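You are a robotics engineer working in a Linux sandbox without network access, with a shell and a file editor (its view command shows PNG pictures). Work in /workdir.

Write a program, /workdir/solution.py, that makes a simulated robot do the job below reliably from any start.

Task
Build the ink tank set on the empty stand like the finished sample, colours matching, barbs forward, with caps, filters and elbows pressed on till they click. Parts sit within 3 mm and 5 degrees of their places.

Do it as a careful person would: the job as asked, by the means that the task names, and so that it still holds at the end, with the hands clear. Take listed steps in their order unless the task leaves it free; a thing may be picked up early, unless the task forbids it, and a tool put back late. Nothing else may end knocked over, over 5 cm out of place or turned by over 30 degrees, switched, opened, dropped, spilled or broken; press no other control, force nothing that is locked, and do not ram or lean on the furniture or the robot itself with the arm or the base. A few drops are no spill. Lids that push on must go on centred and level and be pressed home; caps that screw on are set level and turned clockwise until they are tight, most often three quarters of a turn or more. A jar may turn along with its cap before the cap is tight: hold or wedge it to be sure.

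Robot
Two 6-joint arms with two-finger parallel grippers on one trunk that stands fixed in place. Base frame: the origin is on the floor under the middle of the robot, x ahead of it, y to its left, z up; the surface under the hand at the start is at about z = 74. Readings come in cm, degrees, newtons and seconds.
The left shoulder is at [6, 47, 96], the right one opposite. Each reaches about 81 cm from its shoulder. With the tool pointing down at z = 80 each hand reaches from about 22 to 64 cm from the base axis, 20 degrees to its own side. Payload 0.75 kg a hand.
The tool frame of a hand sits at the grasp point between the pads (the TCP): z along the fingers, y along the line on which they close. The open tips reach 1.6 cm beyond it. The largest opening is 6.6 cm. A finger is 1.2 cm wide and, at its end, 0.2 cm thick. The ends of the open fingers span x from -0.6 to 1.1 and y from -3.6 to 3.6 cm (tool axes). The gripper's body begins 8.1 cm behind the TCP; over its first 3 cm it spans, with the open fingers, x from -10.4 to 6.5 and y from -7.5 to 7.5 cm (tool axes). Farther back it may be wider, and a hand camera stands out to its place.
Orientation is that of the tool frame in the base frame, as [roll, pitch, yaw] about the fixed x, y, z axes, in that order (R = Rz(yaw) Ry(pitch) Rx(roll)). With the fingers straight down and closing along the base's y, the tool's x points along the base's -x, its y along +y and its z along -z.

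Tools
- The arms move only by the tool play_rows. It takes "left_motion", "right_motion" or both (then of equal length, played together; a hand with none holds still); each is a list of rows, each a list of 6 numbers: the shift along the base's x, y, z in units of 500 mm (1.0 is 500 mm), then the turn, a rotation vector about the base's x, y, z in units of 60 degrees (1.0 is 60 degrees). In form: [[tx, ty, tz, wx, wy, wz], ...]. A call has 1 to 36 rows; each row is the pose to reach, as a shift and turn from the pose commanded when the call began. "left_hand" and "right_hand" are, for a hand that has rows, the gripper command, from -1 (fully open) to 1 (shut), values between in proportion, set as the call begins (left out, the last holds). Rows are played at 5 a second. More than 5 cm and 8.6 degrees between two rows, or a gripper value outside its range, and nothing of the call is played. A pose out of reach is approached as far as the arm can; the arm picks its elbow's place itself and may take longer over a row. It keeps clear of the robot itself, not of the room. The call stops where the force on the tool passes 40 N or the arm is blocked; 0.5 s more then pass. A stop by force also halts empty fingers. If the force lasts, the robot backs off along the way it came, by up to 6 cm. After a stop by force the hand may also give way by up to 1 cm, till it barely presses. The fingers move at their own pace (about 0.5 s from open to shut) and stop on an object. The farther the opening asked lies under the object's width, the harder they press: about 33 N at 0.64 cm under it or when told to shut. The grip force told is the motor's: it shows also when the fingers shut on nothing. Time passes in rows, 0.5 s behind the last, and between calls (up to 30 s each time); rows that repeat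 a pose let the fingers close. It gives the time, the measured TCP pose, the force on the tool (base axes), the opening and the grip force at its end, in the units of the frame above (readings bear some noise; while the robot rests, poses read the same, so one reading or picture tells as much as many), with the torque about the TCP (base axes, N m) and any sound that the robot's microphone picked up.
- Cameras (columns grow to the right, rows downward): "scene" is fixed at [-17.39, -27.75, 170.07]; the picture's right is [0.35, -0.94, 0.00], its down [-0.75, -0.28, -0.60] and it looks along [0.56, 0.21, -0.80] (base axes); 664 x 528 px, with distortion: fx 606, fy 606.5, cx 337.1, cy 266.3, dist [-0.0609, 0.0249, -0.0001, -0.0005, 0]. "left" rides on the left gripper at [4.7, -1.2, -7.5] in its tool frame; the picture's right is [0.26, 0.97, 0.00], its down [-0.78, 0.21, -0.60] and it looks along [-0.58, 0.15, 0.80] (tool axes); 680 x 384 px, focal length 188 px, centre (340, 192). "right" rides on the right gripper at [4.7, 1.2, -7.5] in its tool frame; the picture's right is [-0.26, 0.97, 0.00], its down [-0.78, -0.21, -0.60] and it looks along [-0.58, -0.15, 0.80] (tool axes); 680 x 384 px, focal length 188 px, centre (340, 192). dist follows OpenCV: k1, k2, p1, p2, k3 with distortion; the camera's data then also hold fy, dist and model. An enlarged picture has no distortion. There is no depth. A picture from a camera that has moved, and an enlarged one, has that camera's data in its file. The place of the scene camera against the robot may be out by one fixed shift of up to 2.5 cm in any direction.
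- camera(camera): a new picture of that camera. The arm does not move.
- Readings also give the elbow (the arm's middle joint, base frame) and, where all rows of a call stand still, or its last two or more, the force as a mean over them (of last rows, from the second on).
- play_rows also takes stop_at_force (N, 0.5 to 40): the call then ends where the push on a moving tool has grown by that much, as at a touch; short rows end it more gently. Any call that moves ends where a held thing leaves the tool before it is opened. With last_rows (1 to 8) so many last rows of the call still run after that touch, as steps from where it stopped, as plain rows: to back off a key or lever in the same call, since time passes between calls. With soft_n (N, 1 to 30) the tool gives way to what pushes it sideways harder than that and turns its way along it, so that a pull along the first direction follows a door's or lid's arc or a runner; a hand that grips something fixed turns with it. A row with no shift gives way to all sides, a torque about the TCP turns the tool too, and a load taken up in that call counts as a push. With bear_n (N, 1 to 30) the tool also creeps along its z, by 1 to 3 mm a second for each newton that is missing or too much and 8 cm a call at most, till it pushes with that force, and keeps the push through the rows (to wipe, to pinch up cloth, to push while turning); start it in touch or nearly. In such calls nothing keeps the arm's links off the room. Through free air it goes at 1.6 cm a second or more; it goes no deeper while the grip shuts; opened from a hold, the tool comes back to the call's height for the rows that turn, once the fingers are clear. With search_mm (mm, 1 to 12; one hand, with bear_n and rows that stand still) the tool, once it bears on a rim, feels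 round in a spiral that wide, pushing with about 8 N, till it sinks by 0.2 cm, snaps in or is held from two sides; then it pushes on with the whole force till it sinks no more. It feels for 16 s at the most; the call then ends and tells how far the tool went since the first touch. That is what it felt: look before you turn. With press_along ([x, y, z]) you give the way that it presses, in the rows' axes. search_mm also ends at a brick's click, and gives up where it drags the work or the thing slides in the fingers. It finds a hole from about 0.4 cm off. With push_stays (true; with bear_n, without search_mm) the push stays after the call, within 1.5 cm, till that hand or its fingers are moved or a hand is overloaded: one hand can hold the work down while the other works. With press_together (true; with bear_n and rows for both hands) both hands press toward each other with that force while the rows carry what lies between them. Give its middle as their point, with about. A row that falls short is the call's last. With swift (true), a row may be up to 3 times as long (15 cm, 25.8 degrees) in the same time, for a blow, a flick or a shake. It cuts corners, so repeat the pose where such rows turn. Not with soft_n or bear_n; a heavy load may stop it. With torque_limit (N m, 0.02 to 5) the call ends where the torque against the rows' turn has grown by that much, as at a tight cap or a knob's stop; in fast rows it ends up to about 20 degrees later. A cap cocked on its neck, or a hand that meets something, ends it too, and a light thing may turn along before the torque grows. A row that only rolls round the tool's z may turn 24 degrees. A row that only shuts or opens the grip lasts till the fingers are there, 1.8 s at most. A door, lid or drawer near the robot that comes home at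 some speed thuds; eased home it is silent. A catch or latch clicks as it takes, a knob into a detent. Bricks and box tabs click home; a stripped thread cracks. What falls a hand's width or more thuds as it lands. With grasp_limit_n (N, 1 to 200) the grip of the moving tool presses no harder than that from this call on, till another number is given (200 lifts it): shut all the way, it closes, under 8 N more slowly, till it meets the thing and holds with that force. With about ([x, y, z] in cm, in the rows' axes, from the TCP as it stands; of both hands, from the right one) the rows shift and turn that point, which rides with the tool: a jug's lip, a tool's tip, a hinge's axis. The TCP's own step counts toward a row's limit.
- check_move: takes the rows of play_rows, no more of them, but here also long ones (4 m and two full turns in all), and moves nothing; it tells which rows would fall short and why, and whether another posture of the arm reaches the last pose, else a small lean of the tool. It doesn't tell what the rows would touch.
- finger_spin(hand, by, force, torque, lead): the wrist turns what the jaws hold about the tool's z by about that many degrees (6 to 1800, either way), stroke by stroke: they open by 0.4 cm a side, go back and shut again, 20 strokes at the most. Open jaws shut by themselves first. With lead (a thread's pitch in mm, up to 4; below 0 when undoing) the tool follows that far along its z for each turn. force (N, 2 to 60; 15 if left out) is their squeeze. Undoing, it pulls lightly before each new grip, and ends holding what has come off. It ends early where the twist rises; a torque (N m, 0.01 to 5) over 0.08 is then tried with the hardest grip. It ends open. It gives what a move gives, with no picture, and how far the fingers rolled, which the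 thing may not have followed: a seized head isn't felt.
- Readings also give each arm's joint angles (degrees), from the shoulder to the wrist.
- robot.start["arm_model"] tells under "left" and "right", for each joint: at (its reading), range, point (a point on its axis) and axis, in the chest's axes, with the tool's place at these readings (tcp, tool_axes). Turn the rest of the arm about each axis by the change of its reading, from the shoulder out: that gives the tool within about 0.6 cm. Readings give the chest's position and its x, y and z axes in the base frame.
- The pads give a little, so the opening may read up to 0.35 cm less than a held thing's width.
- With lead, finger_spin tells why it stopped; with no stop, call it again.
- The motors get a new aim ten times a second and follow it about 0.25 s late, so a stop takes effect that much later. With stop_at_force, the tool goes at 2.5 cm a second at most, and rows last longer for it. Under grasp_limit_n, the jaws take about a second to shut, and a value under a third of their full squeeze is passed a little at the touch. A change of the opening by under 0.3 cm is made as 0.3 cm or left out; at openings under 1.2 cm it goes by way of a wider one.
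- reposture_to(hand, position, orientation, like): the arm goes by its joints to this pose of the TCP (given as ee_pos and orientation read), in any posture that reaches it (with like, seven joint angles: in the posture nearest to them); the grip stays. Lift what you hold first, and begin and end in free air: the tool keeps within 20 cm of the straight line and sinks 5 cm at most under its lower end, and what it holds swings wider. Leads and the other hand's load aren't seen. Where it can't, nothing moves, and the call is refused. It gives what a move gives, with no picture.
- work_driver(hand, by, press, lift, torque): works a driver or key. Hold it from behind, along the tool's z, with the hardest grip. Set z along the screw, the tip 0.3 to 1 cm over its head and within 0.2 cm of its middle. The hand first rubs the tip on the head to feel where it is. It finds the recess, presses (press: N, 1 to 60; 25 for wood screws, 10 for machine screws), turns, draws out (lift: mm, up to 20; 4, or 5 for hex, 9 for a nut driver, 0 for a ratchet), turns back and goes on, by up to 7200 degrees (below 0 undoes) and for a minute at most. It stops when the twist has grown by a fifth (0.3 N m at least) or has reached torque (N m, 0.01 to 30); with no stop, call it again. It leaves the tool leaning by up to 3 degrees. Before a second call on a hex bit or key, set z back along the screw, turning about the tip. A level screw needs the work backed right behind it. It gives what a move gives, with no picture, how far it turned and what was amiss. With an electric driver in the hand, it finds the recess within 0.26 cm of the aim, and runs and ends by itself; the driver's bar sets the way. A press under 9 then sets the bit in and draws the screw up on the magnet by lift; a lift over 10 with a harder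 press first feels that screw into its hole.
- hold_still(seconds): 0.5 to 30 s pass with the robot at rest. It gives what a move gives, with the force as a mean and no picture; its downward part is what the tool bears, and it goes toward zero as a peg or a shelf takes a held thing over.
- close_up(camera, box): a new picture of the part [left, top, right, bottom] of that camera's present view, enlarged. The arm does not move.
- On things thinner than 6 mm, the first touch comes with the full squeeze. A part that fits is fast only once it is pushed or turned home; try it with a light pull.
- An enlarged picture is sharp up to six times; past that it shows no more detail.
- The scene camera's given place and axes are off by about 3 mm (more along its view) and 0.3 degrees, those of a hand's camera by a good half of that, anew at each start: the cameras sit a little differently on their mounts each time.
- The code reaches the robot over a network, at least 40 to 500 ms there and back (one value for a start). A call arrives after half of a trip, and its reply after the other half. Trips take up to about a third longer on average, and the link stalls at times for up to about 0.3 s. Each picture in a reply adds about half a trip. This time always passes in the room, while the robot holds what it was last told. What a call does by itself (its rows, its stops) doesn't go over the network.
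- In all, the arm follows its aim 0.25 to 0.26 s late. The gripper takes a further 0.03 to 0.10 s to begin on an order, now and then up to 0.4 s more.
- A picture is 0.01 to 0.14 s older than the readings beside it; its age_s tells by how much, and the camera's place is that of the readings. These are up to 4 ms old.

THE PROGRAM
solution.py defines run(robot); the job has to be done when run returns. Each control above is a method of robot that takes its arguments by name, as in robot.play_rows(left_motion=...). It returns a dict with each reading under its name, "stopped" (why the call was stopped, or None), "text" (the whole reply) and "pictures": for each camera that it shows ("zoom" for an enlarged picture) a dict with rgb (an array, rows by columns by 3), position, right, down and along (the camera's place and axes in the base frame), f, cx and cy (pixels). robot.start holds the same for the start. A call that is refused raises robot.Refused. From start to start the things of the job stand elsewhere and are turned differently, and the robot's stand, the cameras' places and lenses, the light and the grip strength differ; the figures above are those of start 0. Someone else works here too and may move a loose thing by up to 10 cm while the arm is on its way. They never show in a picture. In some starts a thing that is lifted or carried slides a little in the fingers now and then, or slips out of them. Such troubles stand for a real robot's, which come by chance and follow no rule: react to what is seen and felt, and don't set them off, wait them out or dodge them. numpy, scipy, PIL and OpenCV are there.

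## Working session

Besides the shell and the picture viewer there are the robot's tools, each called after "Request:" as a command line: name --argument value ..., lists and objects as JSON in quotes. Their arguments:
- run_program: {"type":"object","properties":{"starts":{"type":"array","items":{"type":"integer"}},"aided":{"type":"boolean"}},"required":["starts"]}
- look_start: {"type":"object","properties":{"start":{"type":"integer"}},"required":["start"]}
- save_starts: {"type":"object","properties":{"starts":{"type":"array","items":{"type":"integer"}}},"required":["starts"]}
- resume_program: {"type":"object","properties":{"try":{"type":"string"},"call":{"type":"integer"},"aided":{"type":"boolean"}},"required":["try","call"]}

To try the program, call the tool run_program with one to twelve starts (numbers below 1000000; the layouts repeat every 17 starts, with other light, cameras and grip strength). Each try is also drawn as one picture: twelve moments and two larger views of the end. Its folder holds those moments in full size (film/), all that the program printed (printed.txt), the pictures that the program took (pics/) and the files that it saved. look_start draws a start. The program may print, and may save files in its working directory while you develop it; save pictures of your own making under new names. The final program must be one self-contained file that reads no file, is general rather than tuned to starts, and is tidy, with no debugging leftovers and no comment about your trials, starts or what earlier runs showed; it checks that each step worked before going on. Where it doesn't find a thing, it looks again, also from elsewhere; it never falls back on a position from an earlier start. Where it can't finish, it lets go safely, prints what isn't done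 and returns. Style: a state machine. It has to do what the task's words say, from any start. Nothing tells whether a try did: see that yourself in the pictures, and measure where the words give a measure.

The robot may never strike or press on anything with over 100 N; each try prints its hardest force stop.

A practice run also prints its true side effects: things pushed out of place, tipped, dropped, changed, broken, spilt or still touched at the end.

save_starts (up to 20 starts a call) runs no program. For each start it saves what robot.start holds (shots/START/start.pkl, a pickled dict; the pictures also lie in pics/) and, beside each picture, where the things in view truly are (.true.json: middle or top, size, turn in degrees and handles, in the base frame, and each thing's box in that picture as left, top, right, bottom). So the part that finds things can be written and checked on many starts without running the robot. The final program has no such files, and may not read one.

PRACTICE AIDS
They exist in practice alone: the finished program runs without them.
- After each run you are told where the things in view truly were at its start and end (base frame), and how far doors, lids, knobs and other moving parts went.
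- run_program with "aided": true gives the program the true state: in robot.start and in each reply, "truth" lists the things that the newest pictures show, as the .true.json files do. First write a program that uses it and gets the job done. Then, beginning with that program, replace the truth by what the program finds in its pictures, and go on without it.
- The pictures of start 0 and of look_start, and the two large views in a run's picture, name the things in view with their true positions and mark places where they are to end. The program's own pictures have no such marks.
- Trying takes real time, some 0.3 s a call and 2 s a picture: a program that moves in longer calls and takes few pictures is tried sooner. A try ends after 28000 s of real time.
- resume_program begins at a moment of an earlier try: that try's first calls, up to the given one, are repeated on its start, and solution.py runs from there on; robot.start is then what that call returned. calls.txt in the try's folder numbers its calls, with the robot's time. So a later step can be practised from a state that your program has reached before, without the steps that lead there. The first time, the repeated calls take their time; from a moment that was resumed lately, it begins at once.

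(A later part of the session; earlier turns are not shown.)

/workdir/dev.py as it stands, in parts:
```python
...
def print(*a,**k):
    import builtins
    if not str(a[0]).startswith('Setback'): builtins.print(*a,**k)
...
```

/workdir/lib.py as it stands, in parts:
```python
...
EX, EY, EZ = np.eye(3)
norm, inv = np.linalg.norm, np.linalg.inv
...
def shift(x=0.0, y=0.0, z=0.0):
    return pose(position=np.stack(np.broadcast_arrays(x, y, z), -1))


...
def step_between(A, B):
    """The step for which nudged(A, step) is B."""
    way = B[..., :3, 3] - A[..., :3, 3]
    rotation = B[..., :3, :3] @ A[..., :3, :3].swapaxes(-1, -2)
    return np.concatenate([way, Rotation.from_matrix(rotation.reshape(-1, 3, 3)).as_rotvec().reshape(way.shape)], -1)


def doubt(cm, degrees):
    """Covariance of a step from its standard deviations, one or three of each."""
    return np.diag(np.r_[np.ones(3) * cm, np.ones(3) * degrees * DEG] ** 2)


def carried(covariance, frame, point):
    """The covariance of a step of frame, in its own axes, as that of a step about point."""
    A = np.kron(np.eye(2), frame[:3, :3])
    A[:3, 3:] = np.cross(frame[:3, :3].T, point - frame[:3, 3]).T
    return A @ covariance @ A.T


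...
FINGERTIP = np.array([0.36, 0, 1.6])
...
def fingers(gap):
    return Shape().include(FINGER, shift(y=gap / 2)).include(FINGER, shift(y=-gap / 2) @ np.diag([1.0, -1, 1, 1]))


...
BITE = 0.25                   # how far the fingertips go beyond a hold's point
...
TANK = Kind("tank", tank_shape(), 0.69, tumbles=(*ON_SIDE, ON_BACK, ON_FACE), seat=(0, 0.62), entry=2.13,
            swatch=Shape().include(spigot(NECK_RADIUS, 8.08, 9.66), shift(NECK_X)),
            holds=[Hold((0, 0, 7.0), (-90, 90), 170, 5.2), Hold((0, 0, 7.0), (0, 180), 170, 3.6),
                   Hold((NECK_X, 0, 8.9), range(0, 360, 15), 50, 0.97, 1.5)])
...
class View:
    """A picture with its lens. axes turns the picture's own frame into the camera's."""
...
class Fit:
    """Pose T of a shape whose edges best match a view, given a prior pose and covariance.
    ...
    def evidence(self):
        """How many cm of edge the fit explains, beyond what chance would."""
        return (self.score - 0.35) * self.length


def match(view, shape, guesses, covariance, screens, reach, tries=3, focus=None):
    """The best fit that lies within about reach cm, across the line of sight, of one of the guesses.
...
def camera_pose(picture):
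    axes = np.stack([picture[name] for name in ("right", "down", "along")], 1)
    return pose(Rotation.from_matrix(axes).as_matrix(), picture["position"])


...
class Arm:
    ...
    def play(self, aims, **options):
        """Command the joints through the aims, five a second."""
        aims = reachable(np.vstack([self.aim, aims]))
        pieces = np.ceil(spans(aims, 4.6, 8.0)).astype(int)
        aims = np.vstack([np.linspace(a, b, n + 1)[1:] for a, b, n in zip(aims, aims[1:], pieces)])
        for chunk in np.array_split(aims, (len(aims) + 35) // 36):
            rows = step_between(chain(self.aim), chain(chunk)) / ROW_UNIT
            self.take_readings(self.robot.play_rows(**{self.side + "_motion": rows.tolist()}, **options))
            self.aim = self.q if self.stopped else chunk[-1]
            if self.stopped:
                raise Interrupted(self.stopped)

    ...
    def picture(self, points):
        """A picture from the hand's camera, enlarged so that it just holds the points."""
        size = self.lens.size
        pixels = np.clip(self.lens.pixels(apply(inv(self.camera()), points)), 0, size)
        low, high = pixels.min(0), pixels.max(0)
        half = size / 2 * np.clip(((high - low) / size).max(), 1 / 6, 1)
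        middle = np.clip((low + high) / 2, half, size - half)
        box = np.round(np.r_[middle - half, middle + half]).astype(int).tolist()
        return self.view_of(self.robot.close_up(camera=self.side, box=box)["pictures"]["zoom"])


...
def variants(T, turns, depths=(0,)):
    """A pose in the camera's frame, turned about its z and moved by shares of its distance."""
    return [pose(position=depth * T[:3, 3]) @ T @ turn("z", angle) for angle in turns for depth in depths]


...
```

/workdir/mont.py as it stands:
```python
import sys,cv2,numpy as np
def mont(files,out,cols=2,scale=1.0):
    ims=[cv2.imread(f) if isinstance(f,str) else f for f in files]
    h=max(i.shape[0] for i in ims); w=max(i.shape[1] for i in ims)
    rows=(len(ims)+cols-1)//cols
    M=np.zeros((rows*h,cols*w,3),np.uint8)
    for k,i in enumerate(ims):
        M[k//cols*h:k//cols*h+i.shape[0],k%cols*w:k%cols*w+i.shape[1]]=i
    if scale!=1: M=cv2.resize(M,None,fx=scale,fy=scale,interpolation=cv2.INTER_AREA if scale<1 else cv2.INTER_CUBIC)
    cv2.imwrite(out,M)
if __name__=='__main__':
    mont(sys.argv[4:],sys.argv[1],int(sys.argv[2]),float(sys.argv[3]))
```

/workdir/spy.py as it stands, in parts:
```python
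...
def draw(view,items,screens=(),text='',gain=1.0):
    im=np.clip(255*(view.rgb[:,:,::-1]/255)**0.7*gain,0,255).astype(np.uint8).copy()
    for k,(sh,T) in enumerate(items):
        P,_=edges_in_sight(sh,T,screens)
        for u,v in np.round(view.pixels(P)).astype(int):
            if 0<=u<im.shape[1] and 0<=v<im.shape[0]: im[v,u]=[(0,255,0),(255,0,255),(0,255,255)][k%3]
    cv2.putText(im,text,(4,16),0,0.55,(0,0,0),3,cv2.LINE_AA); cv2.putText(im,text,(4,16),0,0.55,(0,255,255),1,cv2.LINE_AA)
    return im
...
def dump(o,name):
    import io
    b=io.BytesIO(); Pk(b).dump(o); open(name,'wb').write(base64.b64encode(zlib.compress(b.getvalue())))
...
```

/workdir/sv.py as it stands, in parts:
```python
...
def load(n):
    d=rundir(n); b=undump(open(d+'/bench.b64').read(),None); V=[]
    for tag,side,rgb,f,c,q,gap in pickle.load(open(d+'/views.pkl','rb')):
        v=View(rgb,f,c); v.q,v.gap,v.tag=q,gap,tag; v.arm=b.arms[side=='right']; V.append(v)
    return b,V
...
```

Request:
run_program --starts '[79,80,82,83,84,1020,2043,3065,4084,5101,6127,7149]' --aided false

```text
start 79: the program ran to its end; ended at 1074 s after 656 calls; force stops 0; side effects: none; picture: runs/027_start79/film.png
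truly, at the start (base frame, cm): tank cover plate middle [35.8, -3.8, 75.1], turned -78.0 degrees; black square tank middle [43.1, 9.9, 78.8], turned -79.0 degrees; blue square tank middle [31.4, 27.0, 78.8], turned 103.0 degrees; red square tank middle [46.2, 27.4, 78.8], turned -36.0 degrees; yellow square tank middle [31.4, 15.7, 78.8], turned -56.0 degrees; black filler cap middle [40.7, -18.3, 74.8], turned -43.0 degrees; white disc filter middle [49.5, -51.8, 75.3], turned 105.0 degrees; black outlet elbow middle [27.9, -54.6, 75.0], turned 148.0 degrees; blue filler cap middle [33.7, -21.7, 74.8], turned 162.0 degrees; white disc filter middle [41.8, -52.0, 75.9], turned -73.0 degrees; blue outlet elbow middle [41.0, -56.7, 75.0], turned 94.0 degrees; red filler cap middle [47.9, -31.4, 74.8], turned 142.0 degrees; white disc filter middle [37.4, -28.6, 75.3], turned 105.0 degrees; red outlet elbow middle [48.3, -27.2, 75.0], turned -37.0 degrees; yellow filler cap middle [39.1, -23.3, 74.8], turned -121.0 degrees; white disc filter middle [48.0, -45.4, 75.3], turned -95.0 degrees
truly, at the end (base frame, cm): tank cover plate middle [50.2, -7.2, 83.7], turned -91.0 degrees; black square tank middle [50.2, -1.3, 79.4], turned -91.0 degrees; blue square tank middle [50.2, -5.3, 79.4], turned -91.0 degrees; red square tank middle [50.1, -9.3, 79.4], turned -90.0 degrees; yellow square tank middle [50.1, -13.3, 79.4], turned -90.0 degrees; black filler cap middle [48.9, -1.3, 84.3], turned 16.0 degrees; white disc filter middle [51.7, -1.3, 84.7], turned 44.0 degrees; black outlet elbow middle [45.2, -1.2, 76.4], turned -91.0 degrees; blue filler cap middle [48.9, -5.3, 84.3], turned 41.0 degrees; white disc filter middle [51.5, -13.3, 84.7], turned 121.0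 degrees; blue outlet elbow middle [45.2, -5.2, 76.4], turned -91.0 degrees; red filler cap middle [48.8, -9.3, 84.3], turned -173.0 degrees; white disc filter middle [51.6, -9.3, 84.7], turned -31.0 degrees; red outlet elbow middle [45.2, -9.2, 76.4], turned -91.0 degrees; yellow filler cap middle [48.7, -13.3, 84.3], turned 117.0 degrees; white disc filter middle [51.7, -5.3, 84.7], turned -66.0 degrees
The set is complete.

start 80: the program ran to its end; ended at 1153 s after 698 calls; force stops 0; side effects: none; picture: runs/027_start80/film.png
truly, at the start (base frame, cm): tank cover plate middle [29.6, -7.3, 75.1], turned -90.0 degrees; black square tank middle [31.0, 27.0, 78.8], turned -171.0 degrees; blue square tank middle [45.6, 42.6, 78.8], turned -54.0 degrees; red square tank middle [41.5, 29.1, 78.8], turned 55.0 degrees; yellow square tank middle [39.9, 16.4, 78.8], turned 132.0 degrees; black filler cap middle [45.4, -32.4, 75.4], turned 16.0 degrees; white disc filter middle [28.4, -39.0, 75.3], turned 141.0 degrees; black outlet elbow middle [26.6, -44.1, 75.0], turned 75.0 degrees; blue filler cap middle [41.6, -29.0, 75.4], turned 32.0 degrees; white disc filter middle [41.9, 3.4, 75.3], turned 31.0 degrees; blue outlet elbow middle [35.8, -18.4, 75.0], turned 46.0 degrees; red filler cap middle [49.1, -38.0, 74.8], turned -43.0 degrees; white disc filter middle [49.1, -12.0, 75.3], turned 62.0 degrees; red outlet elbow middle [39.5, -17.7, 75.0], turned 170.0 degrees; yellow filler cap middle [39.8, -8.4, 74.8], turned 77.0 degrees; white disc filter middle [40.0, -21.8, 75.3], turned 124.0 degrees
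truly, at the end (base frame, cm): tank cover plate middle [50.3, 3.0, 83.7], turned -91.0 degrees; black square tank middle [50.3, 9.0, 79.4], turned -90.0 degrees; blue square tank middle [50.4, 5.0, 79.4], turned -90.0 degrees; red square tank middle [50.4, 1.0, 79.4], turned -90.0 degrees; yellow square tank middle [50.4, -3.0, 79.4], turned -90.0 degrees; black filler cap middle [49.0, 9.0, 84.3], turned 107.0 degrees; white disc filter middle [51.8, 9.0, 84.7], turned 73.0 degrees; black outlet elbow middle [45.4, 9.0, 76.4], turned -90.0 degrees; blue filler cap middle [49.0, 5.0, 84.3], turned 78.0 degrees; white disc filter middle [51.8, 1.0, 84.7], turned 31.0 degrees; blue outlet elbow middle [45.4, 5.0, 76.4], turned -90.0 degrees; red filler cap middle [49.0, 1.0, 84.3], turned -72.0 degrees; white disc filter middle [51.8, 5.0, 84.7], turned 2.0 degrees; red outlet elbow middle [45.4, 1.0, 76.4], turned -91.0 degrees; yellow filler cap middle [49.0, -3.0, 84.3], turned 2.0 degrees; white disc filter middle [51.8, -3.0, 84.7], turned 154.0 degrees
Setback at the black cap: it has moved in the fingers
The set is complete.

start 82: the program ran to its end; ended at 1398 s after 747 calls; force stops 0; side effects: none; picture: runs/027_start82/film.png
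truly, at the start (base frame, cm): tank cover plate middle [31.9, -9.0, 75.1], turned -77.0 degrees; black square tank middle [33.0, 17.7, 78.8], turned -165.0 degrees; blue square tank middle [40.2, 34.4, 78.8], turned -51.0 degrees; red square tank middle [44.9, 20.1, 78.8], turned -58.0 degrees; yellow square tank middle [37.6, 9.9, 78.8], turned 135.0 degrees; black filler cap middle [41.0, -45.6, 74.8], turned -10.0 degrees; white disc filter middle [49.7, -27.9, 75.3], turned -146.0 degrees; black outlet elbow middle [43.3, -16.4, 75.0], turned 135.0 degrees; blue filler cap middle [32.2, -35.9, 75.4], turned 179.0 degrees; white disc filter middle [48.6, -34.3, 75.3], turned -109.0 degrees; blue outlet elbow middle [48.3, -18.1, 75.0], turned -82.0 degrees; red filler cap middle [39.2, 3.4, 74.8], turned -41.0 degrees; white disc filter middle [36.0, -37.0, 75.9], turned -20.0 degrees; red outlet elbow middle [41.9, -20.8, 75.0], turned -86.0 degrees; yellow filler cap middle [47.2, -12.9, 74.8], turned 83.0 degrees; white disc filter middle [34.9, -23.1, 75.3], turned -121.0 degrees
truly, at the end (base frame, cm): tank cover plate middle [49.8, 3.5, 83.7], turned -89.0 degrees; black square tank middle [49.8, 9.5, 79.4], turned -89.0 degrees; blue square tank middle [49.8, 5.5, 79.4], turned -89.0 degrees; red square tank middle [49.8, 1.4, 79.4], turned -90.0 degrees; yellow square tank middle [49.9, -2.5, 79.4], turned -89.0 degrees; black filler cap middle [48.4, 9.5, 84.3], turned 156.0 degrees; white disc filter middle [51.3, 5.5, 84.7], turned -24.0 degrees; black outlet elbow middle [44.8, 9.4, 76.4], turned -89.0 degrees; blue filler cap middle [48.5, 5.5, 84.3], turned 105.0 degrees; white disc filter middle [51.3, -2.5, 84.7], turned -79.0 degrees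; blue outlet elbow middle [44.8, 5.4, 76.4], turned -90.0 degrees; red filler cap middle [48.5, 1.4, 84.3], turned -173.0 degrees; white disc filter middle [51.2, 9.5, 84.7], turned 146.0 degrees; red outlet elbow middle [44.9, 1.4, 76.4], turned -89.0 degrees; yellow filler cap middle [48.5, -2.6, 84.3], turned 84.0 degrees; white disc filter middle [51.3, 1.4, 84.7], turned -31.0 degrees
Setback at the blue cap: the grip has missed
Setback at the black cap: it has moved in the fingers
The set is complete.

start 83: the program ran to its end; ended at 1049 s after 637 calls; force stops 0; side effects: none; picture: runs/027_start83/film.png
truly, at the start (base frame, cm): tank cover plate middle [33.8, -17.5, 75.1], turned 86.0 degrees; black square tank middle [41.1, 33.9, 78.8], turned 99.0 degrees; blue square tank middle [36.2, 26.8, 78.8], turned -3.0 degrees; red square tank middle [39.6, 16.6, 78.8], turned 35.0 degrees; yellow square tank middle [28.5, 5.3, 78.8], turned -97.0 degrees; black filler cap middle [27.2, -24.1, 74.8], turned -159.0 degrees; white disc filter middle [25.1, -16.4, 75.3], turned -59.0 degrees; black outlet elbow middle [35.4, -38.8, 75.6], turned -163.0 degrees; blue filler cap middle [40.8, -19.5, 74.8], turned -140.0 degrees; white disc filter middle [23.1, -31.2, 75.3], turned -170.0 degrees; blue outlet elbow middle [45.1, -37.9, 75.0], turned 138.0 degrees; red filler cap middle [28.4, -38.6, 75.4], turned 93.0 degrees; white disc filter middle [37.7, -33.5, 75.9], turned -13.0 degrees; red outlet elbow middle [40.3, -46.9, 75.6], turned -119.0 degrees; yellow filler cap middle [44.4, -51.7, 74.8], turned 180.0 degrees; white disc filter middle [43.5, -33.3, 75.3], turned 177.0 degrees
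truly, at the end (base frame, cm): tank cover plate middle [45.2, -2.1, 83.7], turned -91.0 degrees; black square tank middle [45.3, 3.9, 79.4], turned -91.0 degrees; blue square tank middle [45.3, -0.1, 79.4], turned -91.0 degrees; red square tank middle [45.2, -4.1, 79.4], turned -91.0 degrees; yellow square tank middle [45.1, -8.1, 79.4], turned -91.0 degrees; black filler cap middle [44.0, 3.9, 84.3], turned 80.0 degrees; white disc filter middle [46.7, -4.2, 84.7], turned 134.0 degrees; black outlet elbow middle [40.3, 4.0, 76.4], turned -91.0 degrees; blue filler cap middle [43.9, -0.1, 84.3], turned 98.0 degrees; white disc filter middle [46.7, -0.1, 84.7], turned 38.0 degrees; blue outlet elbow middle [40.3, 0.0, 76.4], turned -91.0 degrees; red filler cap middle [43.9, -4.1, 84.3], turned -75.0 degrees; white disc filter middle [46.6, -8.2, 84.7], turned 61.0 degrees; red outlet elbow middle [40.2, -4.0, 76.4], turned -92.0 degrees; yellow filler cap middle [43.8, -8.1, 84.3], turned 104.0 degrees; white disc filter middle [46.8, 3.9, 84.7], turned -109.0 degrees
The set is complete.

start 84: the program ran to its end; ended at 1217 s after 705 calls; force stops 0; side effects: none; picture: runs/027_start84/film.png
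truly, at the start (base frame, cm): tank cover plate middle [29.0, -7.1, 75.1], turned -9.0 degrees; black square tank middle [39.8, 25.0, 78.8], turned 158.0 degrees; blue square tank middle [30.4, 37.8, 78.8], turned -142.0 degrees; red square tank middle [29.8, 23.9, 78.8], turned -129.0 degrees; yellow square tank middle [35.0, 13.8, 78.8], turned 135.0 degrees; black filler cap middle [24.3, -51.4, 74.8], turned 100.0 degrees; white disc filter middle [33.5, -26.9, 75.3], turned 127.0 degrees; black outlet elbow middle [31.8, -39.2, 75.6], turned -74.0 degrees; blue filler cap middle [33.9, -18.2, 74.8], turned 148.0 degrees; white disc filter middle [44.7, -17.0, 75.3], turned -108.0 degrees; blue outlet elbow middle [32.2, -34.4, 75.6], turned -113.0 degrees; red filler cap middle [24.2, -43.5, 74.8], turned -77.0 degrees; white disc filter middle [25.6, -19.2, 75.3], turned -2.0 degrees; red outlet elbow middle [26.3, -15.4, 75.0], turned 156.0 degrees; yellow filler cap middle [30.2, -16.0, 74.8], turned 169.0 degrees; white disc filter middle [38.9, -19.6, 75.3], turned -39.0 degrees
truly, at the end (base frame, cm): tank cover plate middle [45.4, -2.1, 83.7], turned -89.0 degrees; black square tank middle [45.4, 3.9, 79.4], turned -90.0 degrees; blue square tank middle [45.4, 0.0, 79.4], turned -90.0 degrees; red square tank middle [45.5, -4.0, 79.4], turned -90.0 degrees; yellow square tank middle [45.4, -8.1, 79.4], turned -90.0 degrees; black filler cap middle [44.0, 4.0, 84.3], turned -34.0 degrees; white disc filter middle [46.8, 3.9, 84.7], turned 24.0 degrees; black outlet elbow middle [40.4, 4.0, 76.4], turned -90.0 degrees; blue filler cap middle [44.1, 0.0, 84.3], turned 27.0 degrees; white disc filter middle [46.8, -8.1, 84.7], turned 133.0 degrees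; blue outlet elbow middle [40.4, 0.0, 76.4], turned -90.0 degrees; red filler cap middle [44.1, -4.0, 84.3], turned 164.0 degrees; white disc filter middle [46.9, -4.1, 84.7], turned -138.0 degrees; red outlet elbow middle [40.4, -4.0, 76.4], turned -90.0 degrees; yellow filler cap middle [44.0, -8.1, 84.3], turned -50.0 degrees; white disc filter middle [46.9, 0.0, 84.7], turned -158.0 degrees
Setback at the yellow cap: it does not go home
The set is complete.

start 1020: the program ran to its end; ended at 1574 s after 829 calls; force stops 0; side effects: none; picture: runs/027_start1020/film.png
truly, at the start (base frame, cm): tank cover plate middle [46.0, -17.0, 75.1], turned 0.0 degrees; black square tank middle [47.9, 36.8, 78.8], turned -159.0 degrees; blue square tank middle [42.3, 3.2, 78.8], turned 171.0 degrees; red square tank middle [49.5, 14.0, 78.8], turned -147.0 degrees; yellow square tank middle [40.5, 41.3, 78.8], turned -179.0 degrees; black filler cap middle [32.8, -27.3, 74.8], turned 151.0 degrees; white disc filter middle [49.2, -26.7, 75.3], turned -169.0 degrees; black outlet elbow middle [33.9, -16.3, 75.0], turned -66.0 degrees; blue filler cap middle [54.1, -42.3, 74.8], turned -66.0 degrees; white disc filter middle [33.5, -11.6, 75.3], turned -168.0 degrees; blue outlet elbow middle [42.4, -25.1, 75.0], turned -13.0 degrees; red filler cap middle [39.6, -3.2, 74.8], turned 93.0 degrees; white disc filter middle [55.8, -47.6, 75.3], turned 154.0 degrees; red outlet elbow middle [37.4, -28.8, 74.6], turned 173.0 degrees; yellow filler cap middle [33.7, -32.7, 74.8], turned -145.0 degrees; white disc filter middle [37.8, -23.2, 75.3], turned -141.0 degrees
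truly, at the end (base frame, cm): tank cover plate middle [55.3, -2.1, 83.7], turned -90.0 degrees; black square tank middle [55.3, 3.9, 79.4], turned -90.0 degrees; blue square tank middle [55.3, -0.1, 79.4], turned -90.0 degrees; red square tank middle [55.3, -4.1, 79.4], turned -90.0 degrees; yellow square tank middle [55.3, -8.1, 79.4], turned -90.0 degrees; black filler cap middle [54.0, 3.9, 84.3], turned -90.0 degrees; white disc filter middle [56.7, -8.1, 84.7], turned 100.0 degrees; black outlet elbow middle [50.3, 3.9, 76.4], turned -90.0 degrees; blue filler cap middle [54.0, -0.1, 84.3], turned -110.0 degrees; white disc filter middle [56.8, -4.1, 84.7], turned 40.0 degrees; blue outlet elbow middle [50.3, -0.1, 76.4], turned -91.0 degrees; red filler cap middle [54.0, -4.1, 84.3], turned 3.0 degrees; white disc filter middle [56.8, 3.9, 84.7], turned 124.0 degrees; red outlet elbow middle [50.3, -4.1, 76.4], turned -90.0 degrees; yellow filler cap middle [53.9, -8.1, 84.3], turned 25.0 degrees; white disc filter middle [56.8, -0.1, 84.7], turned 69.0 degrees
Setback at the black elbow: the grip has missed
The set is complete.

start 2043: the program ran to its end; ended at 1731 s after 928 calls; force stops 0; side effects: none; picture: runs/027_start2043/film.png
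truly, at the start (base frame, cm): tank cover plate middle [45.0, 2.6, 75.1], turned -75.0 degrees; black square tank middle [41.0, 16.8, 78.8], turned -29.0 degrees; blue square tank middle [41.7, 31.3, 78.8], turned -145.0 degrees; red square tank middle [41.3, 42.2, 78.8], turned 3.0 degrees; yellow square tank middle [56.2, 39.8, 78.8], turned -45.0 degrees; black filler cap middle [37.6, -35.0, 74.8], turned 145.0 degrees; white disc filter middle [45.7, -8.9, 75.3], turned -107.0 degrees; black outlet elbow middle [49.2, -14.4, 75.0], turned -25.0 degrees; blue filler cap middle [39.9, -18.4, 74.8], turned -77.0 degrees; white disc filter middle [58.6, -11.3, 75.3], turned 9.0 degrees; blue outlet elbow middle [42.0, -45.6, 75.0], turned 92.0 degrees; red filler cap middle [51.5, -30.2, 75.4], turned 89.0 degrees; white disc filter middle [37.6, -38.7, 75.3], turned -90.0 degrees; red outlet elbow middle [53.1, -9.3, 75.0], turned 119.0 degrees; yellow filler cap middle [54.9, -31.0, 75.4], turned -70.0 degrees; white disc filter middle [52.0, -19.1, 75.3], turned -77.0 degrees
truly, at the end (base frame, cm): tank cover plate middle [60.3, 3.0, 83.7], turned -90.0 degrees; black square tank middle [60.4, 9.1, 79.4], turned -90.0 degrees; blue square tank middle [60.3, 5.1, 79.4], turned -90.0 degrees; red square tank middle [60.4, 1.0, 79.4], turned -90.0 degrees; yellow square tank middle [60.3, -3.0, 79.4], turned -90.0 degrees; black filler cap middle [59.1, 9.1, 84.3], turned 145.0 degrees; white disc filter middle [61.9, 1.0, 84.7], turned -110.0 degrees; black outlet elbow middle [55.4, 9.0, 76.4], turned -90.0 degrees; blue filler cap middle [59.0, 5.1, 84.3], turned -78.0 degrees; white disc filter middle [61.8, 5.0, 84.7], turned 52.0 degrees; blue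 outlet elbow middle [55.4, 5.1, 76.4], turned -91.0 degrees; red filler cap middle [59.1, 1.0, 84.3], turned -166.0 degrees; white disc filter middle [61.9, 9.1, 84.7], turned 120.0 degrees; red outlet elbow middle [55.4, 1.1, 76.4], turned -91.0 degrees; yellow filler cap middle [59.0, -3.0, 84.3], turned -2.0 degrees; white disc filter middle [61.8, -3.0, 84.7], turned -142.0 degrees
Setback at the black tank: it does not go in
Setback at the yellow cap: it is not where it was
Setback at the black cap: there is no way on with this hold
Setback at the white filter: the grip has missed
Setback at the white filter: it has moved in the fingers
Setback at the blue elbow: it has moved in the fingers
The set is complete.

start 3065: the program ran to its end; ended at 1628 s after 950 calls; force stops 0; side effects: none; picture: runs/027_start3065/film.png
truly, at the start (base frame, cm): tank cover plate middle [45.1, 5.6, 75.1], turned -82.0 degrees; black square tank middle [50.4, 44.2, 78.8], turned 17.0 degrees; blue square tank middle [52.4, 30.3, 78.8], turned 137.0 degrees; red square tank middle [43.5, 30.2, 78.8], turned -128.0 degrees; yellow square tank middle [52.6, 21.0, 78.8], turned -71.0 degrees; black filler cap middle [42.9, -19.5, 74.8], turned 138.0 degrees; white disc filter middle [38.1, -39.2, 75.3], turned 19.0 degrees; black outlet elbow middle [60.4, -44.6, 75.0], turned 53.0 degrees; blue filler cap middle [43.3, -43.8, 75.4], turned -38.0 degrees; white disc filter middle [38.6, -29.1, 75.3], turned 166.0 degrees; blue outlet elbow middle [51.9, -36.2, 75.6], turned -28.0 degrees; red filler cap middle [50.0, -22.4, 74.8], turned -25.0 degrees; white disc filter middle [60.6, -37.8, 75.3], turned -125.0 degrees; red outlet elbow middle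 [38.1, -25.6, 75.0], turned 81.0 degrees; yellow filler cap middle [54.3, -12.2, 74.8], turned -94.0 degrees; white disc filter middle [53.1, -47.5, 75.3], turned 108.0 degrees
truly, at the end (base frame, cm): tank cover plate middle [60.2, 3.1, 83.7], turned -91.0 degrees; black square tank middle [60.3, 9.1, 79.4], turned -91.0 degrees; blue square tank middle [60.2, 5.1, 79.4], turned -91.0 degrees; red square tank middle [60.2, 1.1, 79.4], turned -91.0 degrees; yellow square tank middle [60.2, -2.9, 79.4], turned -91.0 degrees; black filler cap middle [59.0, 9.1, 84.3], turned -162.0 degrees; white disc filter middle [61.7, 5.1, 84.7], turned -26.0 degrees; black outlet elbow middle [55.3, 9.2, 76.4], turned -90.0 degrees; blue filler cap middle [58.9, 5.2, 84.3], turned -68.0 degrees; white disc filter middle [61.7, 1.1, 84.7], turned -134.0 degrees; blue outlet elbow middle [55.2, 5.2, 76.4], turned -90.0 degrees; red filler cap middle [58.9, 1.1, 84.3], turned 62.0 degrees; white disc filter middle [61.6, -2.9, 84.7], turned -155.0 degrees; red outlet elbow middle [55.2, 1.2, 76.4], turned -91.0 degrees; yellow filler cap middle [58.8, -2.9, 84.3], turned -155.0 degrees; white disc filter middle [61.8, 9.1, 84.7], turned 107.0 degrees
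Setback at the white filter: it is not where it was
Setback at the blue elbow: the grip has missed
Setback at the yellow elbow: it does not go in
The set is complete.

start 4084: the program ran to its end; ended at 1255 s after 738 calls; force stops 0; side effects: none; picture: runs/027_start4084/film.png
truly, at the start (base frame, cm): tank cover plate middle [31.4, 16.6, 75.1], turned 81.0 degrees; black square tank middle [36.6, 33.5, 78.8], turned 141.0 degrees; blue square tank middle [40.3, 23.2, 78.8], turned 22.0 degrees; red square tank middle [28.1, 41.7, 78.8], turned 77.0 degrees; yellow square tank middle [26.5, 34.7, 78.8], turned -117.0 degrees; black filler cap middle [24.7, -33.1, 74.8], turned 64.0 degrees; white disc filter middle [34.1, -6.3, 75.3], turned 173.0 degrees; black outlet elbow middle [33.6, -38.4, 75.6], turned 95.0 degrees; blue filler cap middle [26.1, -24.4, 74.8], turned 146.0 degrees; white disc filter middle [38.9, -51.9, 74.8], turned -140.0 degrees; blue outlet elbow middle [30.2, -38.8, 75.6], turned -23.0 degrees; red filler cap middle [27.6, 3.0, 74.8], turned 24.0 degrees; white disc filter middle [41.7, -21.7, 75.3], turned -170.0 degrees; red outlet elbow middle [34.7, -51.7, 75.0], turned -115.0 degrees; yellow filler cap middle [23.7, -49.9, 74.8], turned -173.0 degrees; white disc filter middle [31.4, -26.6, 75.3], turned -62.0 degrees
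truly, at the end (base frame, cm): tank cover plate middle [45.3, -2.1, 83.7], turned -90.0 degrees; black square tank middle [45.4, 3.9, 79.4], turned -90.0 degrees; blue square tank middle [45.4, -0.1, 79.4], turned -90.0 degrees; red square tank middle [45.4, -4.1, 79.4], turned -90.0 degrees; yellow square tank middle [45.4, -8.1, 79.4], turned -90.0 degrees; black filler cap middle [44.0, 3.9, 84.3], turned -65.0 degrees; white disc filter middle [46.9, -4.1, 84.7], turned 173.0 degrees; black outlet elbow middle [40.4, 3.9, 76.4], turned -90.0 degrees; blue filler cap middle [44.0, -0.1, 84.3], turned -32.0 degrees; white disc filter middle [46.8, 3.9, 84.7], turned 24.0 degrees; blue outlet elbow middle [40.4, -0.1, 76.4], turned -90.0 degrees; red filler cap middle [44.1, -4.1, 84.3], turned -5.0 degrees; white disc filter middle [46.8, -0.1, 84.7], turned -139.0 degrees; red outlet elbow middle [40.4, -4.1, 76.4], turned -90.0 degrees; yellow filler cap middle [44.0, -8.1, 84.3], turned -9.0 degrees; white disc filter middle [46.8, -8.1, 84.7], turned 178.0 degrees
Setback at the red cap: the grip has missed
Setback at the black cap: it lies otherwise
Setback at the white filter: the grip has missed
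Setback at the white filter: it lies otherwise
The set is complete.

start 5101: the program ran to its end; ended at 1353 s after 820 calls; force stops 0; side effects: none; picture: runs/027_start5101/film.png
truly, at the start (base frame, cm): tank cover plate middle [39.1, -0.5, 75.1], turned 17.0 degrees; black square tank middle [39.6, 27.6, 78.8], turned 147.0 degrees; blue square tank middle [42.0, 46.3, 78.8], turned -50.0 degrees; red square tank middle [55.1, 38.4, 78.8], turned -66.0 degrees; yellow square tank middle [40.3, 10.6, 78.8], turned 159.0 degrees; black filler cap middle [37.6, -16.7, 74.8], turned 158.0 degrees; white disc filter middle [39.6, -22.0, 75.3], turned 27.0 degrees; black outlet elbow middle [54.4, -45.9, 75.0], turned -179.0 degrees; blue filler cap middle [36.8, -32.0, 75.4], turned 9.0 degrees; white disc filter middle [42.1, -15.3, 75.3], turned -134.0 degrees; blue outlet elbow middle [50.8, -10.1, 75.0], turned -86.0 degrees; red filler cap middle [31.0, -16.1, 74.8], turned 45.0 degrees; white disc filter middle [52.9, -13.6, 75.3], turned -58.0 degrees; red outlet elbow middle [37.2, -9.1, 75.0], turned -36.0 degrees; yellow filler cap middle [51.7, -17.5, 74.8], turned 121.0 degrees; white disc filter middle [43.5, -10.4, 75.3], turned 48.0 degrees
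truly, at the end (base frame, cm): tank cover plate middle [55.5, 2.9, 83.7], turned -91.0 degrees; black square tank middle [55.5, 9.0, 79.4], turned -91.0 degrees; blue square tank middle [55.6, 5.0, 79.4], turned -90.0 degrees; red square tank middle [55.5, 1.0, 79.4], turned -91.0 degrees; yellow square tank middle [55.4, -3.1, 79.4], turned -91.0 degrees; black filler cap middle [54.2, 9.0, 84.3], turned 173.0 degrees; white disc filter middle [57.0, 9.0, 84.7], turned 131.0 degrees; black outlet elbow middle [50.6, 9.0, 76.4], turned -91.0 degrees; blue filler cap middle [54.2, 5.0, 84.3], turned -37.0 degrees; white disc filter middle [57.0, 5.0, 84.7], turned -30.0 degrees; blue outlet elbow middle [50.5, 5.0, 76.4], turned -90.0 degrees; red filler cap middle [54.1, 1.0, 84.3], turned 150.0 degrees; white disc filter middle [56.9, -3.1, 84.7], turned -133.0 degrees; red outlet elbow middle [50.5, 1.0, 76.4], turned -91.0 degrees; yellow filler cap middle [54.1, -3.0, 84.3], turned 73.0 degrees; white disc filter middle [56.9, 0.9, 84.7], turned 76.0 degrees
Setback at the yellow elbow: it does not go in
The set is complete.

start 6127: the program ran to its end; ended at 1448 s after 828 calls; force stops 0; side effects: none; picture: runs/027_start6127/film.png
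truly, at the start (base frame, cm): tank cover plate middle [40.1, -8.5, 75.1], turned 6.0 degrees; black square tank middle [40.9, 9.8, 78.8], turned 31.0 degrees; blue square tank middle [44.5, 1.9, 78.8], turned 22.0 degrees; red square tank middle [46.7, 39.1, 78.8], turned -16.0 degrees; yellow square tank middle [44.5, 47.0, 78.8], turned -172.0 degrees; black filler cap middle [55.5, -52.0, 74.8], turned 158.0 degrees; white disc filter middle [33.9, -27.6, 75.3], turned -133.0 degrees; black outlet elbow middle [34.1, -41.0, 75.0], turned 169.0 degrees; blue filler cap middle [44.4, -18.0, 74.8], turned 131.0 degrees; white disc filter middle [39.7, -18.4, 75.3], turned -101.0 degrees; blue outlet elbow middle [55.0, -24.8, 75.0], turned 21.0 degrees; red filler cap middle [37.9, -44.0, 75.4], turned 43.0 degrees; white disc filter middle [55.0, -19.7, 75.3], turned 43.0 degrees; red outlet elbow middle [53.7, -38.5, 75.0], turned 106.0 degrees; yellow filler cap middle [43.5, -25.2, 74.8], turned 128.0 degrees; white disc filter middle [45.2, -37.4, 75.9], turned -123.0 degrees
truly, at the end (base frame, cm): tank cover plate middle [55.3, -2.2, 83.7], turned -91.0 degrees; black square tank middle [55.3, 3.9, 79.4], turned -90.0 degrees; blue square tank middle [55.3, -0.2, 79.4], turned -90.0 degrees; red square tank middle [55.3, -4.2, 79.4], turned -90.0 degrees; yellow square tank middle [55.3, -8.2, 79.4], turned -89.0 degrees; black filler cap middle [53.9, 3.9, 84.3], turned -113.0 degrees; white disc filter middle [56.8, -8.2, 84.7], turned 109.0 degrees; black outlet elbow middle [50.2, 3.8, 76.4], turned -90.0 degrees; blue filler cap middle [53.9, -0.2, 84.3], turned 171.0 degrees; white disc filter middle [56.8, -4.2, 84.7], turned 138.0 degrees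; blue outlet elbow middle [50.3, -0.2, 76.4], turned -90.0 degrees; red filler cap middle [54.0, -4.2, 84.3], turned -168.0 degrees; white disc filter middle [56.7, -0.2, 84.7], turned 11.0 degrees; red outlet elbow middle [50.3, -4.2, 76.4], turned -88.0 degrees; yellow filler cap middle [54.0, -8.2, 84.3], turned -131.0 degrees; white disc filter middle [56.7, 3.9, 84.7], turned 26.0 degrees
Setback at the white filter: it does not go in
The set is complete.

start 7149: the program ran to its end; ended at 1222 s after 745 calls; force stops 0; side effects: none; picture: runs/027_start7149/film.png
truly, at the start (base frame, cm): tank cover plate middle [32.0, -10.7, 75.1], turned -76.0 degrees; black square tank middle [42.4, 22.9, 78.8], turned -173.0 degrees; blue square tank middle [35.3, 22.1, 78.8], turned 108.0 degrees; red square tank middle [35.7, 6.0, 78.8], turned -73.0 degrees; yellow square tank middle [31.4, 33.2, 78.8], turned 90.0 degrees; black filler cap middle [47.7, -33.7, 74.8], turned -57.0 degrees; white disc filter middle [48.5, -20.1, 75.3], turned 35.0 degrees; black outlet elbow middle [47.9, -46.4, 75.0], turned 81.0 degrees; blue filler cap middle [35.1, -22.1, 74.8], turned 75.0 degrees; white disc filter middle [41.0, -42.7, 75.9], turned -157.0 degrees; blue outlet elbow middle [49.6, -41.4, 75.0], turned -83.0 degrees; red filler cap middle [34.1, -43.1, 75.4], turned -107.0 degrees; white disc filter middle [27.1, -43.7, 75.3], turned 39.0 degrees; red outlet elbow middle [41.9, -11.9, 75.0], turned -32.0 degrees; yellow filler cap middle [26.2, -39.8, 74.8], turned 98.0 degrees; white disc filter middle [28.0, -30.6, 75.3], turned -151.0 degrees
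truly, at the end (base frame, cm): tank cover plate middle [50.0, 3.3, 83.7], turned -90.0 degrees; black square tank middle [50.0, 9.3, 79.4], turned -89.0 degrees; blue square tank middle [50.1, 5.3, 79.4], turned -89.0 degrees; red square tank middle [50.1, 1.3, 79.4], turned -89.0 degrees; yellow square tank middle [50.1, -2.7, 79.4], turned -89.0 degrees; black filler cap middle [48.7, 9.3, 84.3], turned 20.0 degrees; white disc filter middle [51.5, 1.3, 84.7], turned 49.0 degrees; black outlet elbow middle [45.1, 9.3, 76.4], turned -89.0 degrees; blue filler cap middle [48.7, 5.3, 84.3], turned -44.0 degrees; white disc filter middle [51.6, -2.7, 84.7], turned 83.0 degrees; blue outlet elbow middle [45.1, 5.3, 76.4], turned -89.0 degrees; red filler cap middle [48.7, 1.3, 84.3], turned 29.0 degrees; white disc filter middle [51.5, 9.3, 84.7], turned 55.0 degrees; red outlet elbow middle [45.1, 1.3, 76.4], turned -91.0 degrees; yellow filler cap middle [48.8, -2.7, 84.3], turned -21.0 degrees; white disc filter middle [51.5, 5.3, 84.7], turned 118.0 degrees
Setback at the black tank: it has moved in the fingers
Setback at the black tank: it has moved in the fingers
Setback at the black tank: it has moved in the fingers
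Setback at the black tank: it has moved in the fingers
Setback at the black tank: it has moved in the fingers
Setback at the black tank: it has moved in the fingers
Setback at the black tank: it has moved in the fingers
Setback at the black tank: it has moved in the fingers
Setback at the black tank: it has moved in the fingers
Setback at the black tank: it has moved in the fingers
Setback at the black tank: it has moved in the fingers
Setback at the black tank: it has moved in the fingers
Setback at the grey plate: it is not where it was
The set is complete.
```

```bash
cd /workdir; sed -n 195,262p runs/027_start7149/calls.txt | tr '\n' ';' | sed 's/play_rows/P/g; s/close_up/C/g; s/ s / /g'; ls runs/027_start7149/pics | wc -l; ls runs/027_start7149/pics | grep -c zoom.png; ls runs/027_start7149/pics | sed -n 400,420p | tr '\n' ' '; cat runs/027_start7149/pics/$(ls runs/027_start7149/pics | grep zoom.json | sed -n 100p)
```

```text
195 363.9 C;196 364.4 C;197 368.8 P;198 368.9 C;199 371.8 P;200 371.9 C;201 373.7 P;202 375.0 P;203 376.7 P;204 376.8 C;205 382.8 P;206 383.0 C;207 383.3 C;208 385.3 P;209 385.4 C;210 385.7 C;211 387.7 P;212 387.8 C;213 388.1 C;214 390.1 P;215 390.2 C;216 390.5 C;217 392.5 P;218 392.6 C;219 392.8 C;220 394.9 P;221 395.0 C;222 395.2 C;223 397.2 P;224 397.4 C;225 397.6 C;226 399.6 P;227 399.7 C;228 399.9 C;229 402.0 P;230 402.1 C;231 402.3 C;232 404.3 P;233 404.4 C;234 404.7 C;235 406.7 P;236 406.8 C;237 407.0 C;238 409.0 P;239 409.1 C;240 409.4 C;241 411.3 P;242 411.4 C;243 411.7 C;244 413.6 P;245 413.7 C;246 413.9 C;247 415.7 P;248 415.8 C;249 416.0 C;250 418.0 P;251 418.8 P;252 420.8 P;253 422.8 P;254 424.8 P;255 426.4 P;256 431.3 P;257 433.1 P;258 434.1 P;259 434.2 C;260 435.4 P;261 437.2 P;262 437.3 C;624
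309
441_zoom.png 442_zoom.json 442_zoom.png 443_zoom.json 443_zoom.png 445_zoom.json 445_zoom.png 446_zoom.json 446_zoom.png 447_zoom.json 447_zoom.png 458_zoom.json 458_zoom.png 459_zoom.json 459_zoom.png 461_zoom.json 461_zoom.png 462_zoom.json 462_zoom.png 464_zoom.json 464_zoom.png {"position": [48.72, 11.79, 93.64], "right": [0.9431, 0.3184, -0.096], "down": [0.2655, -0.5473, 0.7937], "along": [0.2002, -0.774, -0.6008], "f": 461.8, "cx": 312.9, "cy": 423.4, "age_s": 0.022}
```

```bash
cd /workdir && python3 - <<'E'
import glob,cv2
from mont import mont
d='runs/027_start7149'
calls=[int(l.split()[0]) for l in open(d+'/calls.txt') if 'close_up' in l]
pics=sorted(glob.glob(d+'/pics/*_zoom.png'),key=lambda f:int(f.split('/')[-1].split('_')[0]))
print(len(calls),len(pics)); M=dict(zip(calls,pics))
ims=[]
for n in (200,204,206,207,209,210,248,249,259):
    im=cv2.imread(M[n]); im=(255*(im/255)**.7).astype('uint8'); cv2.putText(im,str(n),(4,24),0,.8,(0,255,255),2); ims.append(im); print(n,M[n])
mont(ims,'m.jpg',3,0.62)
E
```

```text
309 309
200 runs/027_start7149/pics/237_zoom.png
204 runs/027_start7149/pics/241_zoom.png
206 runs/027_start7149/pics/243_zoom.png
207 runs/027_start7149/pics/244_zoom.png
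209 runs/027_start7149/pics/246_zoom.png
210 runs/027_start7149/pics/247_zoom.png
248 runs/027_start7149/pics/287_zoom.png
249 runs/027_start7149/pics/288_zoom.png
259 runs/027_start7149/pics/299_zoom.png
```

View /workdir/m.jpg

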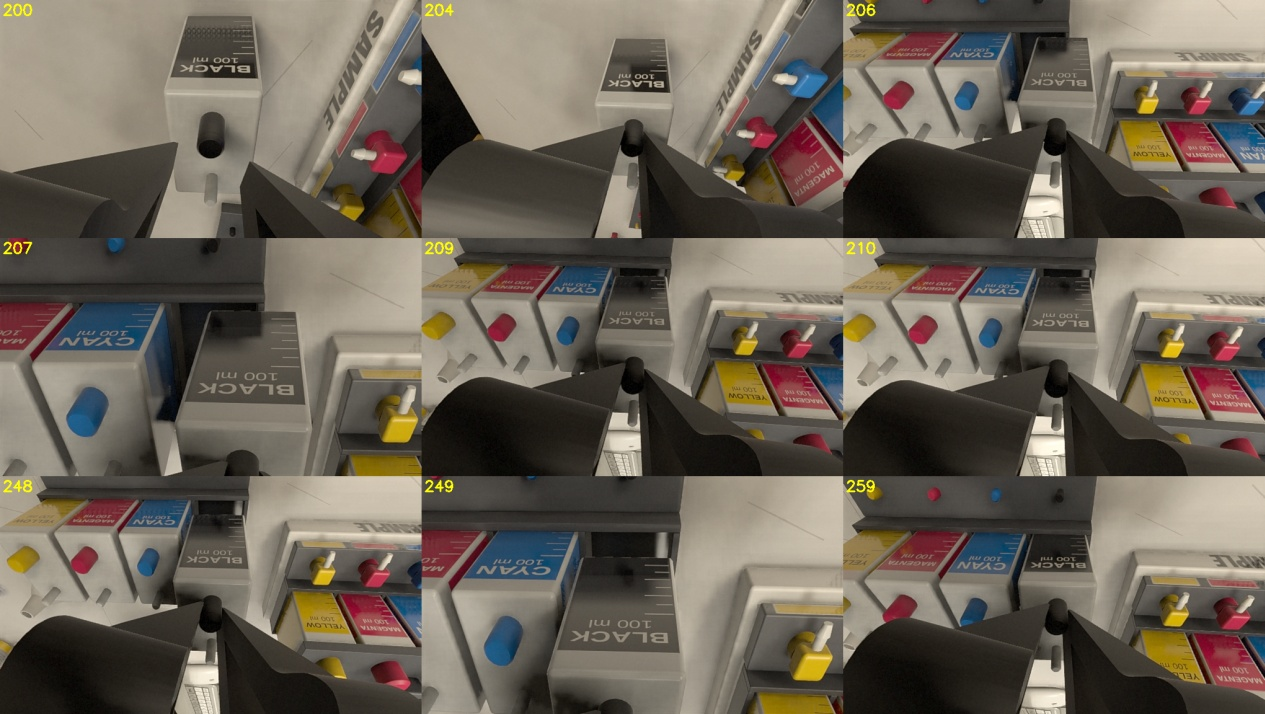

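```bash
cd /workdir && cat > t27.py <<'E'
import glob,json,sys
exec(open('lib.py').read()); exec(open('spy.py').read())
from mont import mont
d='runs/027_start7149'
calls=[int(l.split()[0]) for l in open(d+'/calls.txt') if 'close_up' in l]
pics=sorted(glob.glob(d+'/pics/*_zoom.png'),key=lambda f:int(f.split('/')[-1].split('_')[0])); M=dict(zip(calls,pics))
def view(n):
    j=json.load(open(M[n][:-3]+'json')); v=View(cv2.imread(M[n])[:,:,::-1],j['f'],(j['cx']-.5,j['cy']-.5)); v.C=camera_pose(j); return v
mount=camera_pose(dict(position=[4.7,-1.2,-7.5],right=[.26,.97,0],down=[-.78,.21,-.6],along=[-.58,.15,.8]))
S=TANK.shape; scr=[(fingers(0.91),inv(mount),0.25)]
if __name__=='__main__':
    v=view(204); G=[inv(mount)@inv(g) for g,h in TANK.grasps if h.width<1 and abs(g[1,1])>.93]
    fit=max((match(v,S,[T],doubt(.6,6),scr,1,1) for T in G),key=Fit.evidence); T0=fit.T; pickle.dump(T0,open('T0.pkl','wb')); ims=[]
    for n in [204,206]+[k for k in calls if 209<=k<=248]:
        v=view(n); grip=inv(mount)@shift(*FINGERTIP-2*BITE*EZ)
        f=match(v,S,variants(T0,[0],(0,-.025,.025)),carried(doubt(.2,(1.5,4,1.5)),grip,T0[:3,3]),scr,.5,2)
        print(n,f'{f.score:.2f} {f.count} {f.evidence():.1f}',(step_between(inv(mount@T0),inv(mount@f.T))/MM).round(1),v.C[:3,3])
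        if n in(204,209,210,212,213,248): ims.append(draw(v,[(S,f.T)],scr,str(n))[:,170:510])
    mont(ims,'m.jpg',3,1.2)
E
python3 t27.py
```

```text
204 0.93 234 10.2 [-0.  0.  0. -0. -0. -0.] [41.55 31.   91.64]
206 0.88 234 9.3 [-0.   0.   0.1  0.  -0.2  0.3] [42.23 10.51 94.62]
209 0.82 234 8.2 [-2.2  0.8  3.2 -0.1 -0.9 -0. ] [42.04  9.74 94.54]
210 0.81 233 8.0 [-2.3  0.8  3.5 -0.1 -0.8  0.1] [42.04  9.74 94.55]
212 0.82 233 8.2 [-2.4  0.7  3.5  0.  -1.   0.1] [42.09 10.54 95.07]
213 0.81 233 8.1 [-2.2  0.7  3.4  0.  -0.8  0.1] [42.11 10.56 95.07]
215 0.83 234 8.4 [-0.1 -0.2  0.1  0.4 -0.2  0.3] [42.11 10.73 95.31]
216 0.82 233 8.3 [-2.1  0.7  3.2  0.1 -0.9  0.4] [42.11 10.73 95.31]
218 0.86 235 9.0 [ 0.  -0.1  0.   0.1 -0.2  0.2] [41.9  10.88 95.32]
219 0.86 234 8.9 [-0.  -0.1  0.   0.2 -0.3  0.3] [41.9  10.88 95.33]
221 0.82 233 8.3 [-2.4  0.7  3.5  0.  -1.   0.4] [42.24 10.45 95.39]
222 0.80 233 7.9 [-2.2  0.7  3.4  0.  -0.9 -0. ] [42.24 10.45 95.39]
224 0.83 234 8.5 [-0.  -0.2  0.   0.3 -0.2  0.2] [42.11 10.67 95.23]
225 0.83 233 8.4 [-2.3  0.7  3.5  0.1 -1.   0.2] [42.11 10.67 95.24]
227 0.85 235 8.8 [ 0.1 -0.1 -0.1  0.2 -0.2  0. ] [41.93 10.78 95.25]
228 0.83 234 8.4 [-0.  -0.2  0.1  0.4 -0.2  0.2] [41.93 10.78 95.26]
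230 0.81 233 8.0 [-2.3  0.7  3.4  0.1 -0.9  0. ] [42.22 10.44 95.47]
231 0.81 233 8.0 [-2.2  0.6  3.2  0.1 -0.9  0.1] [42.22 10.44 95.47]
233 0.86 234 8.9 [-0.  -0.1  0.   0.2 -0.3  0.2] [42.08 10.75 95.2 ]
234 0.84 234 8.5 [-0.1 -0.2  0.1  0.3 -0.3  0.3] [42.08 10.75 95.2 ]
236 0.82 233 8.2 [-2.4  0.6  3.5  0.2 -1.1  0.1] [42.2  10.52 95.33]
237 0.81 234 8.1 [-2.4  0.6  3.5  0.1 -1.   0.2] [42.2  10.52 95.33]
239 0.82 233 8.2 [-2.3  0.6  3.4  0.1 -1.   0.1] [42.26 10.49 95.26]
240 0.82 233 8.2 [-2.4  0.7  3.5  0.1 -1.   0.4] [42.26 10.49 95.26]
242 0.82 233 8.3 [-2.   0.7  3.   0.1 -0.9  0.3] [42.16 10.61 94.81]
243 0.82 233 8.2 [-2.2  0.7  3.4  0.1 -0.9  0. ] [42.16 10.62 94.8 ]
245 0.85 234 8.7 [-0.  -0.1  0.   0.3 -0.3  0.1] [42.18 10.74 95.16]
246 0.81 227 7.4 [-0.1 -0.1  0.3  0.2 -0.3  0.1] [42.18 10.74 95.16]
248 0.82 233 8.2 [-2.2  0.7  3.3  0.1 -0.9  0.1] [42.06  9.86 95.08]
```

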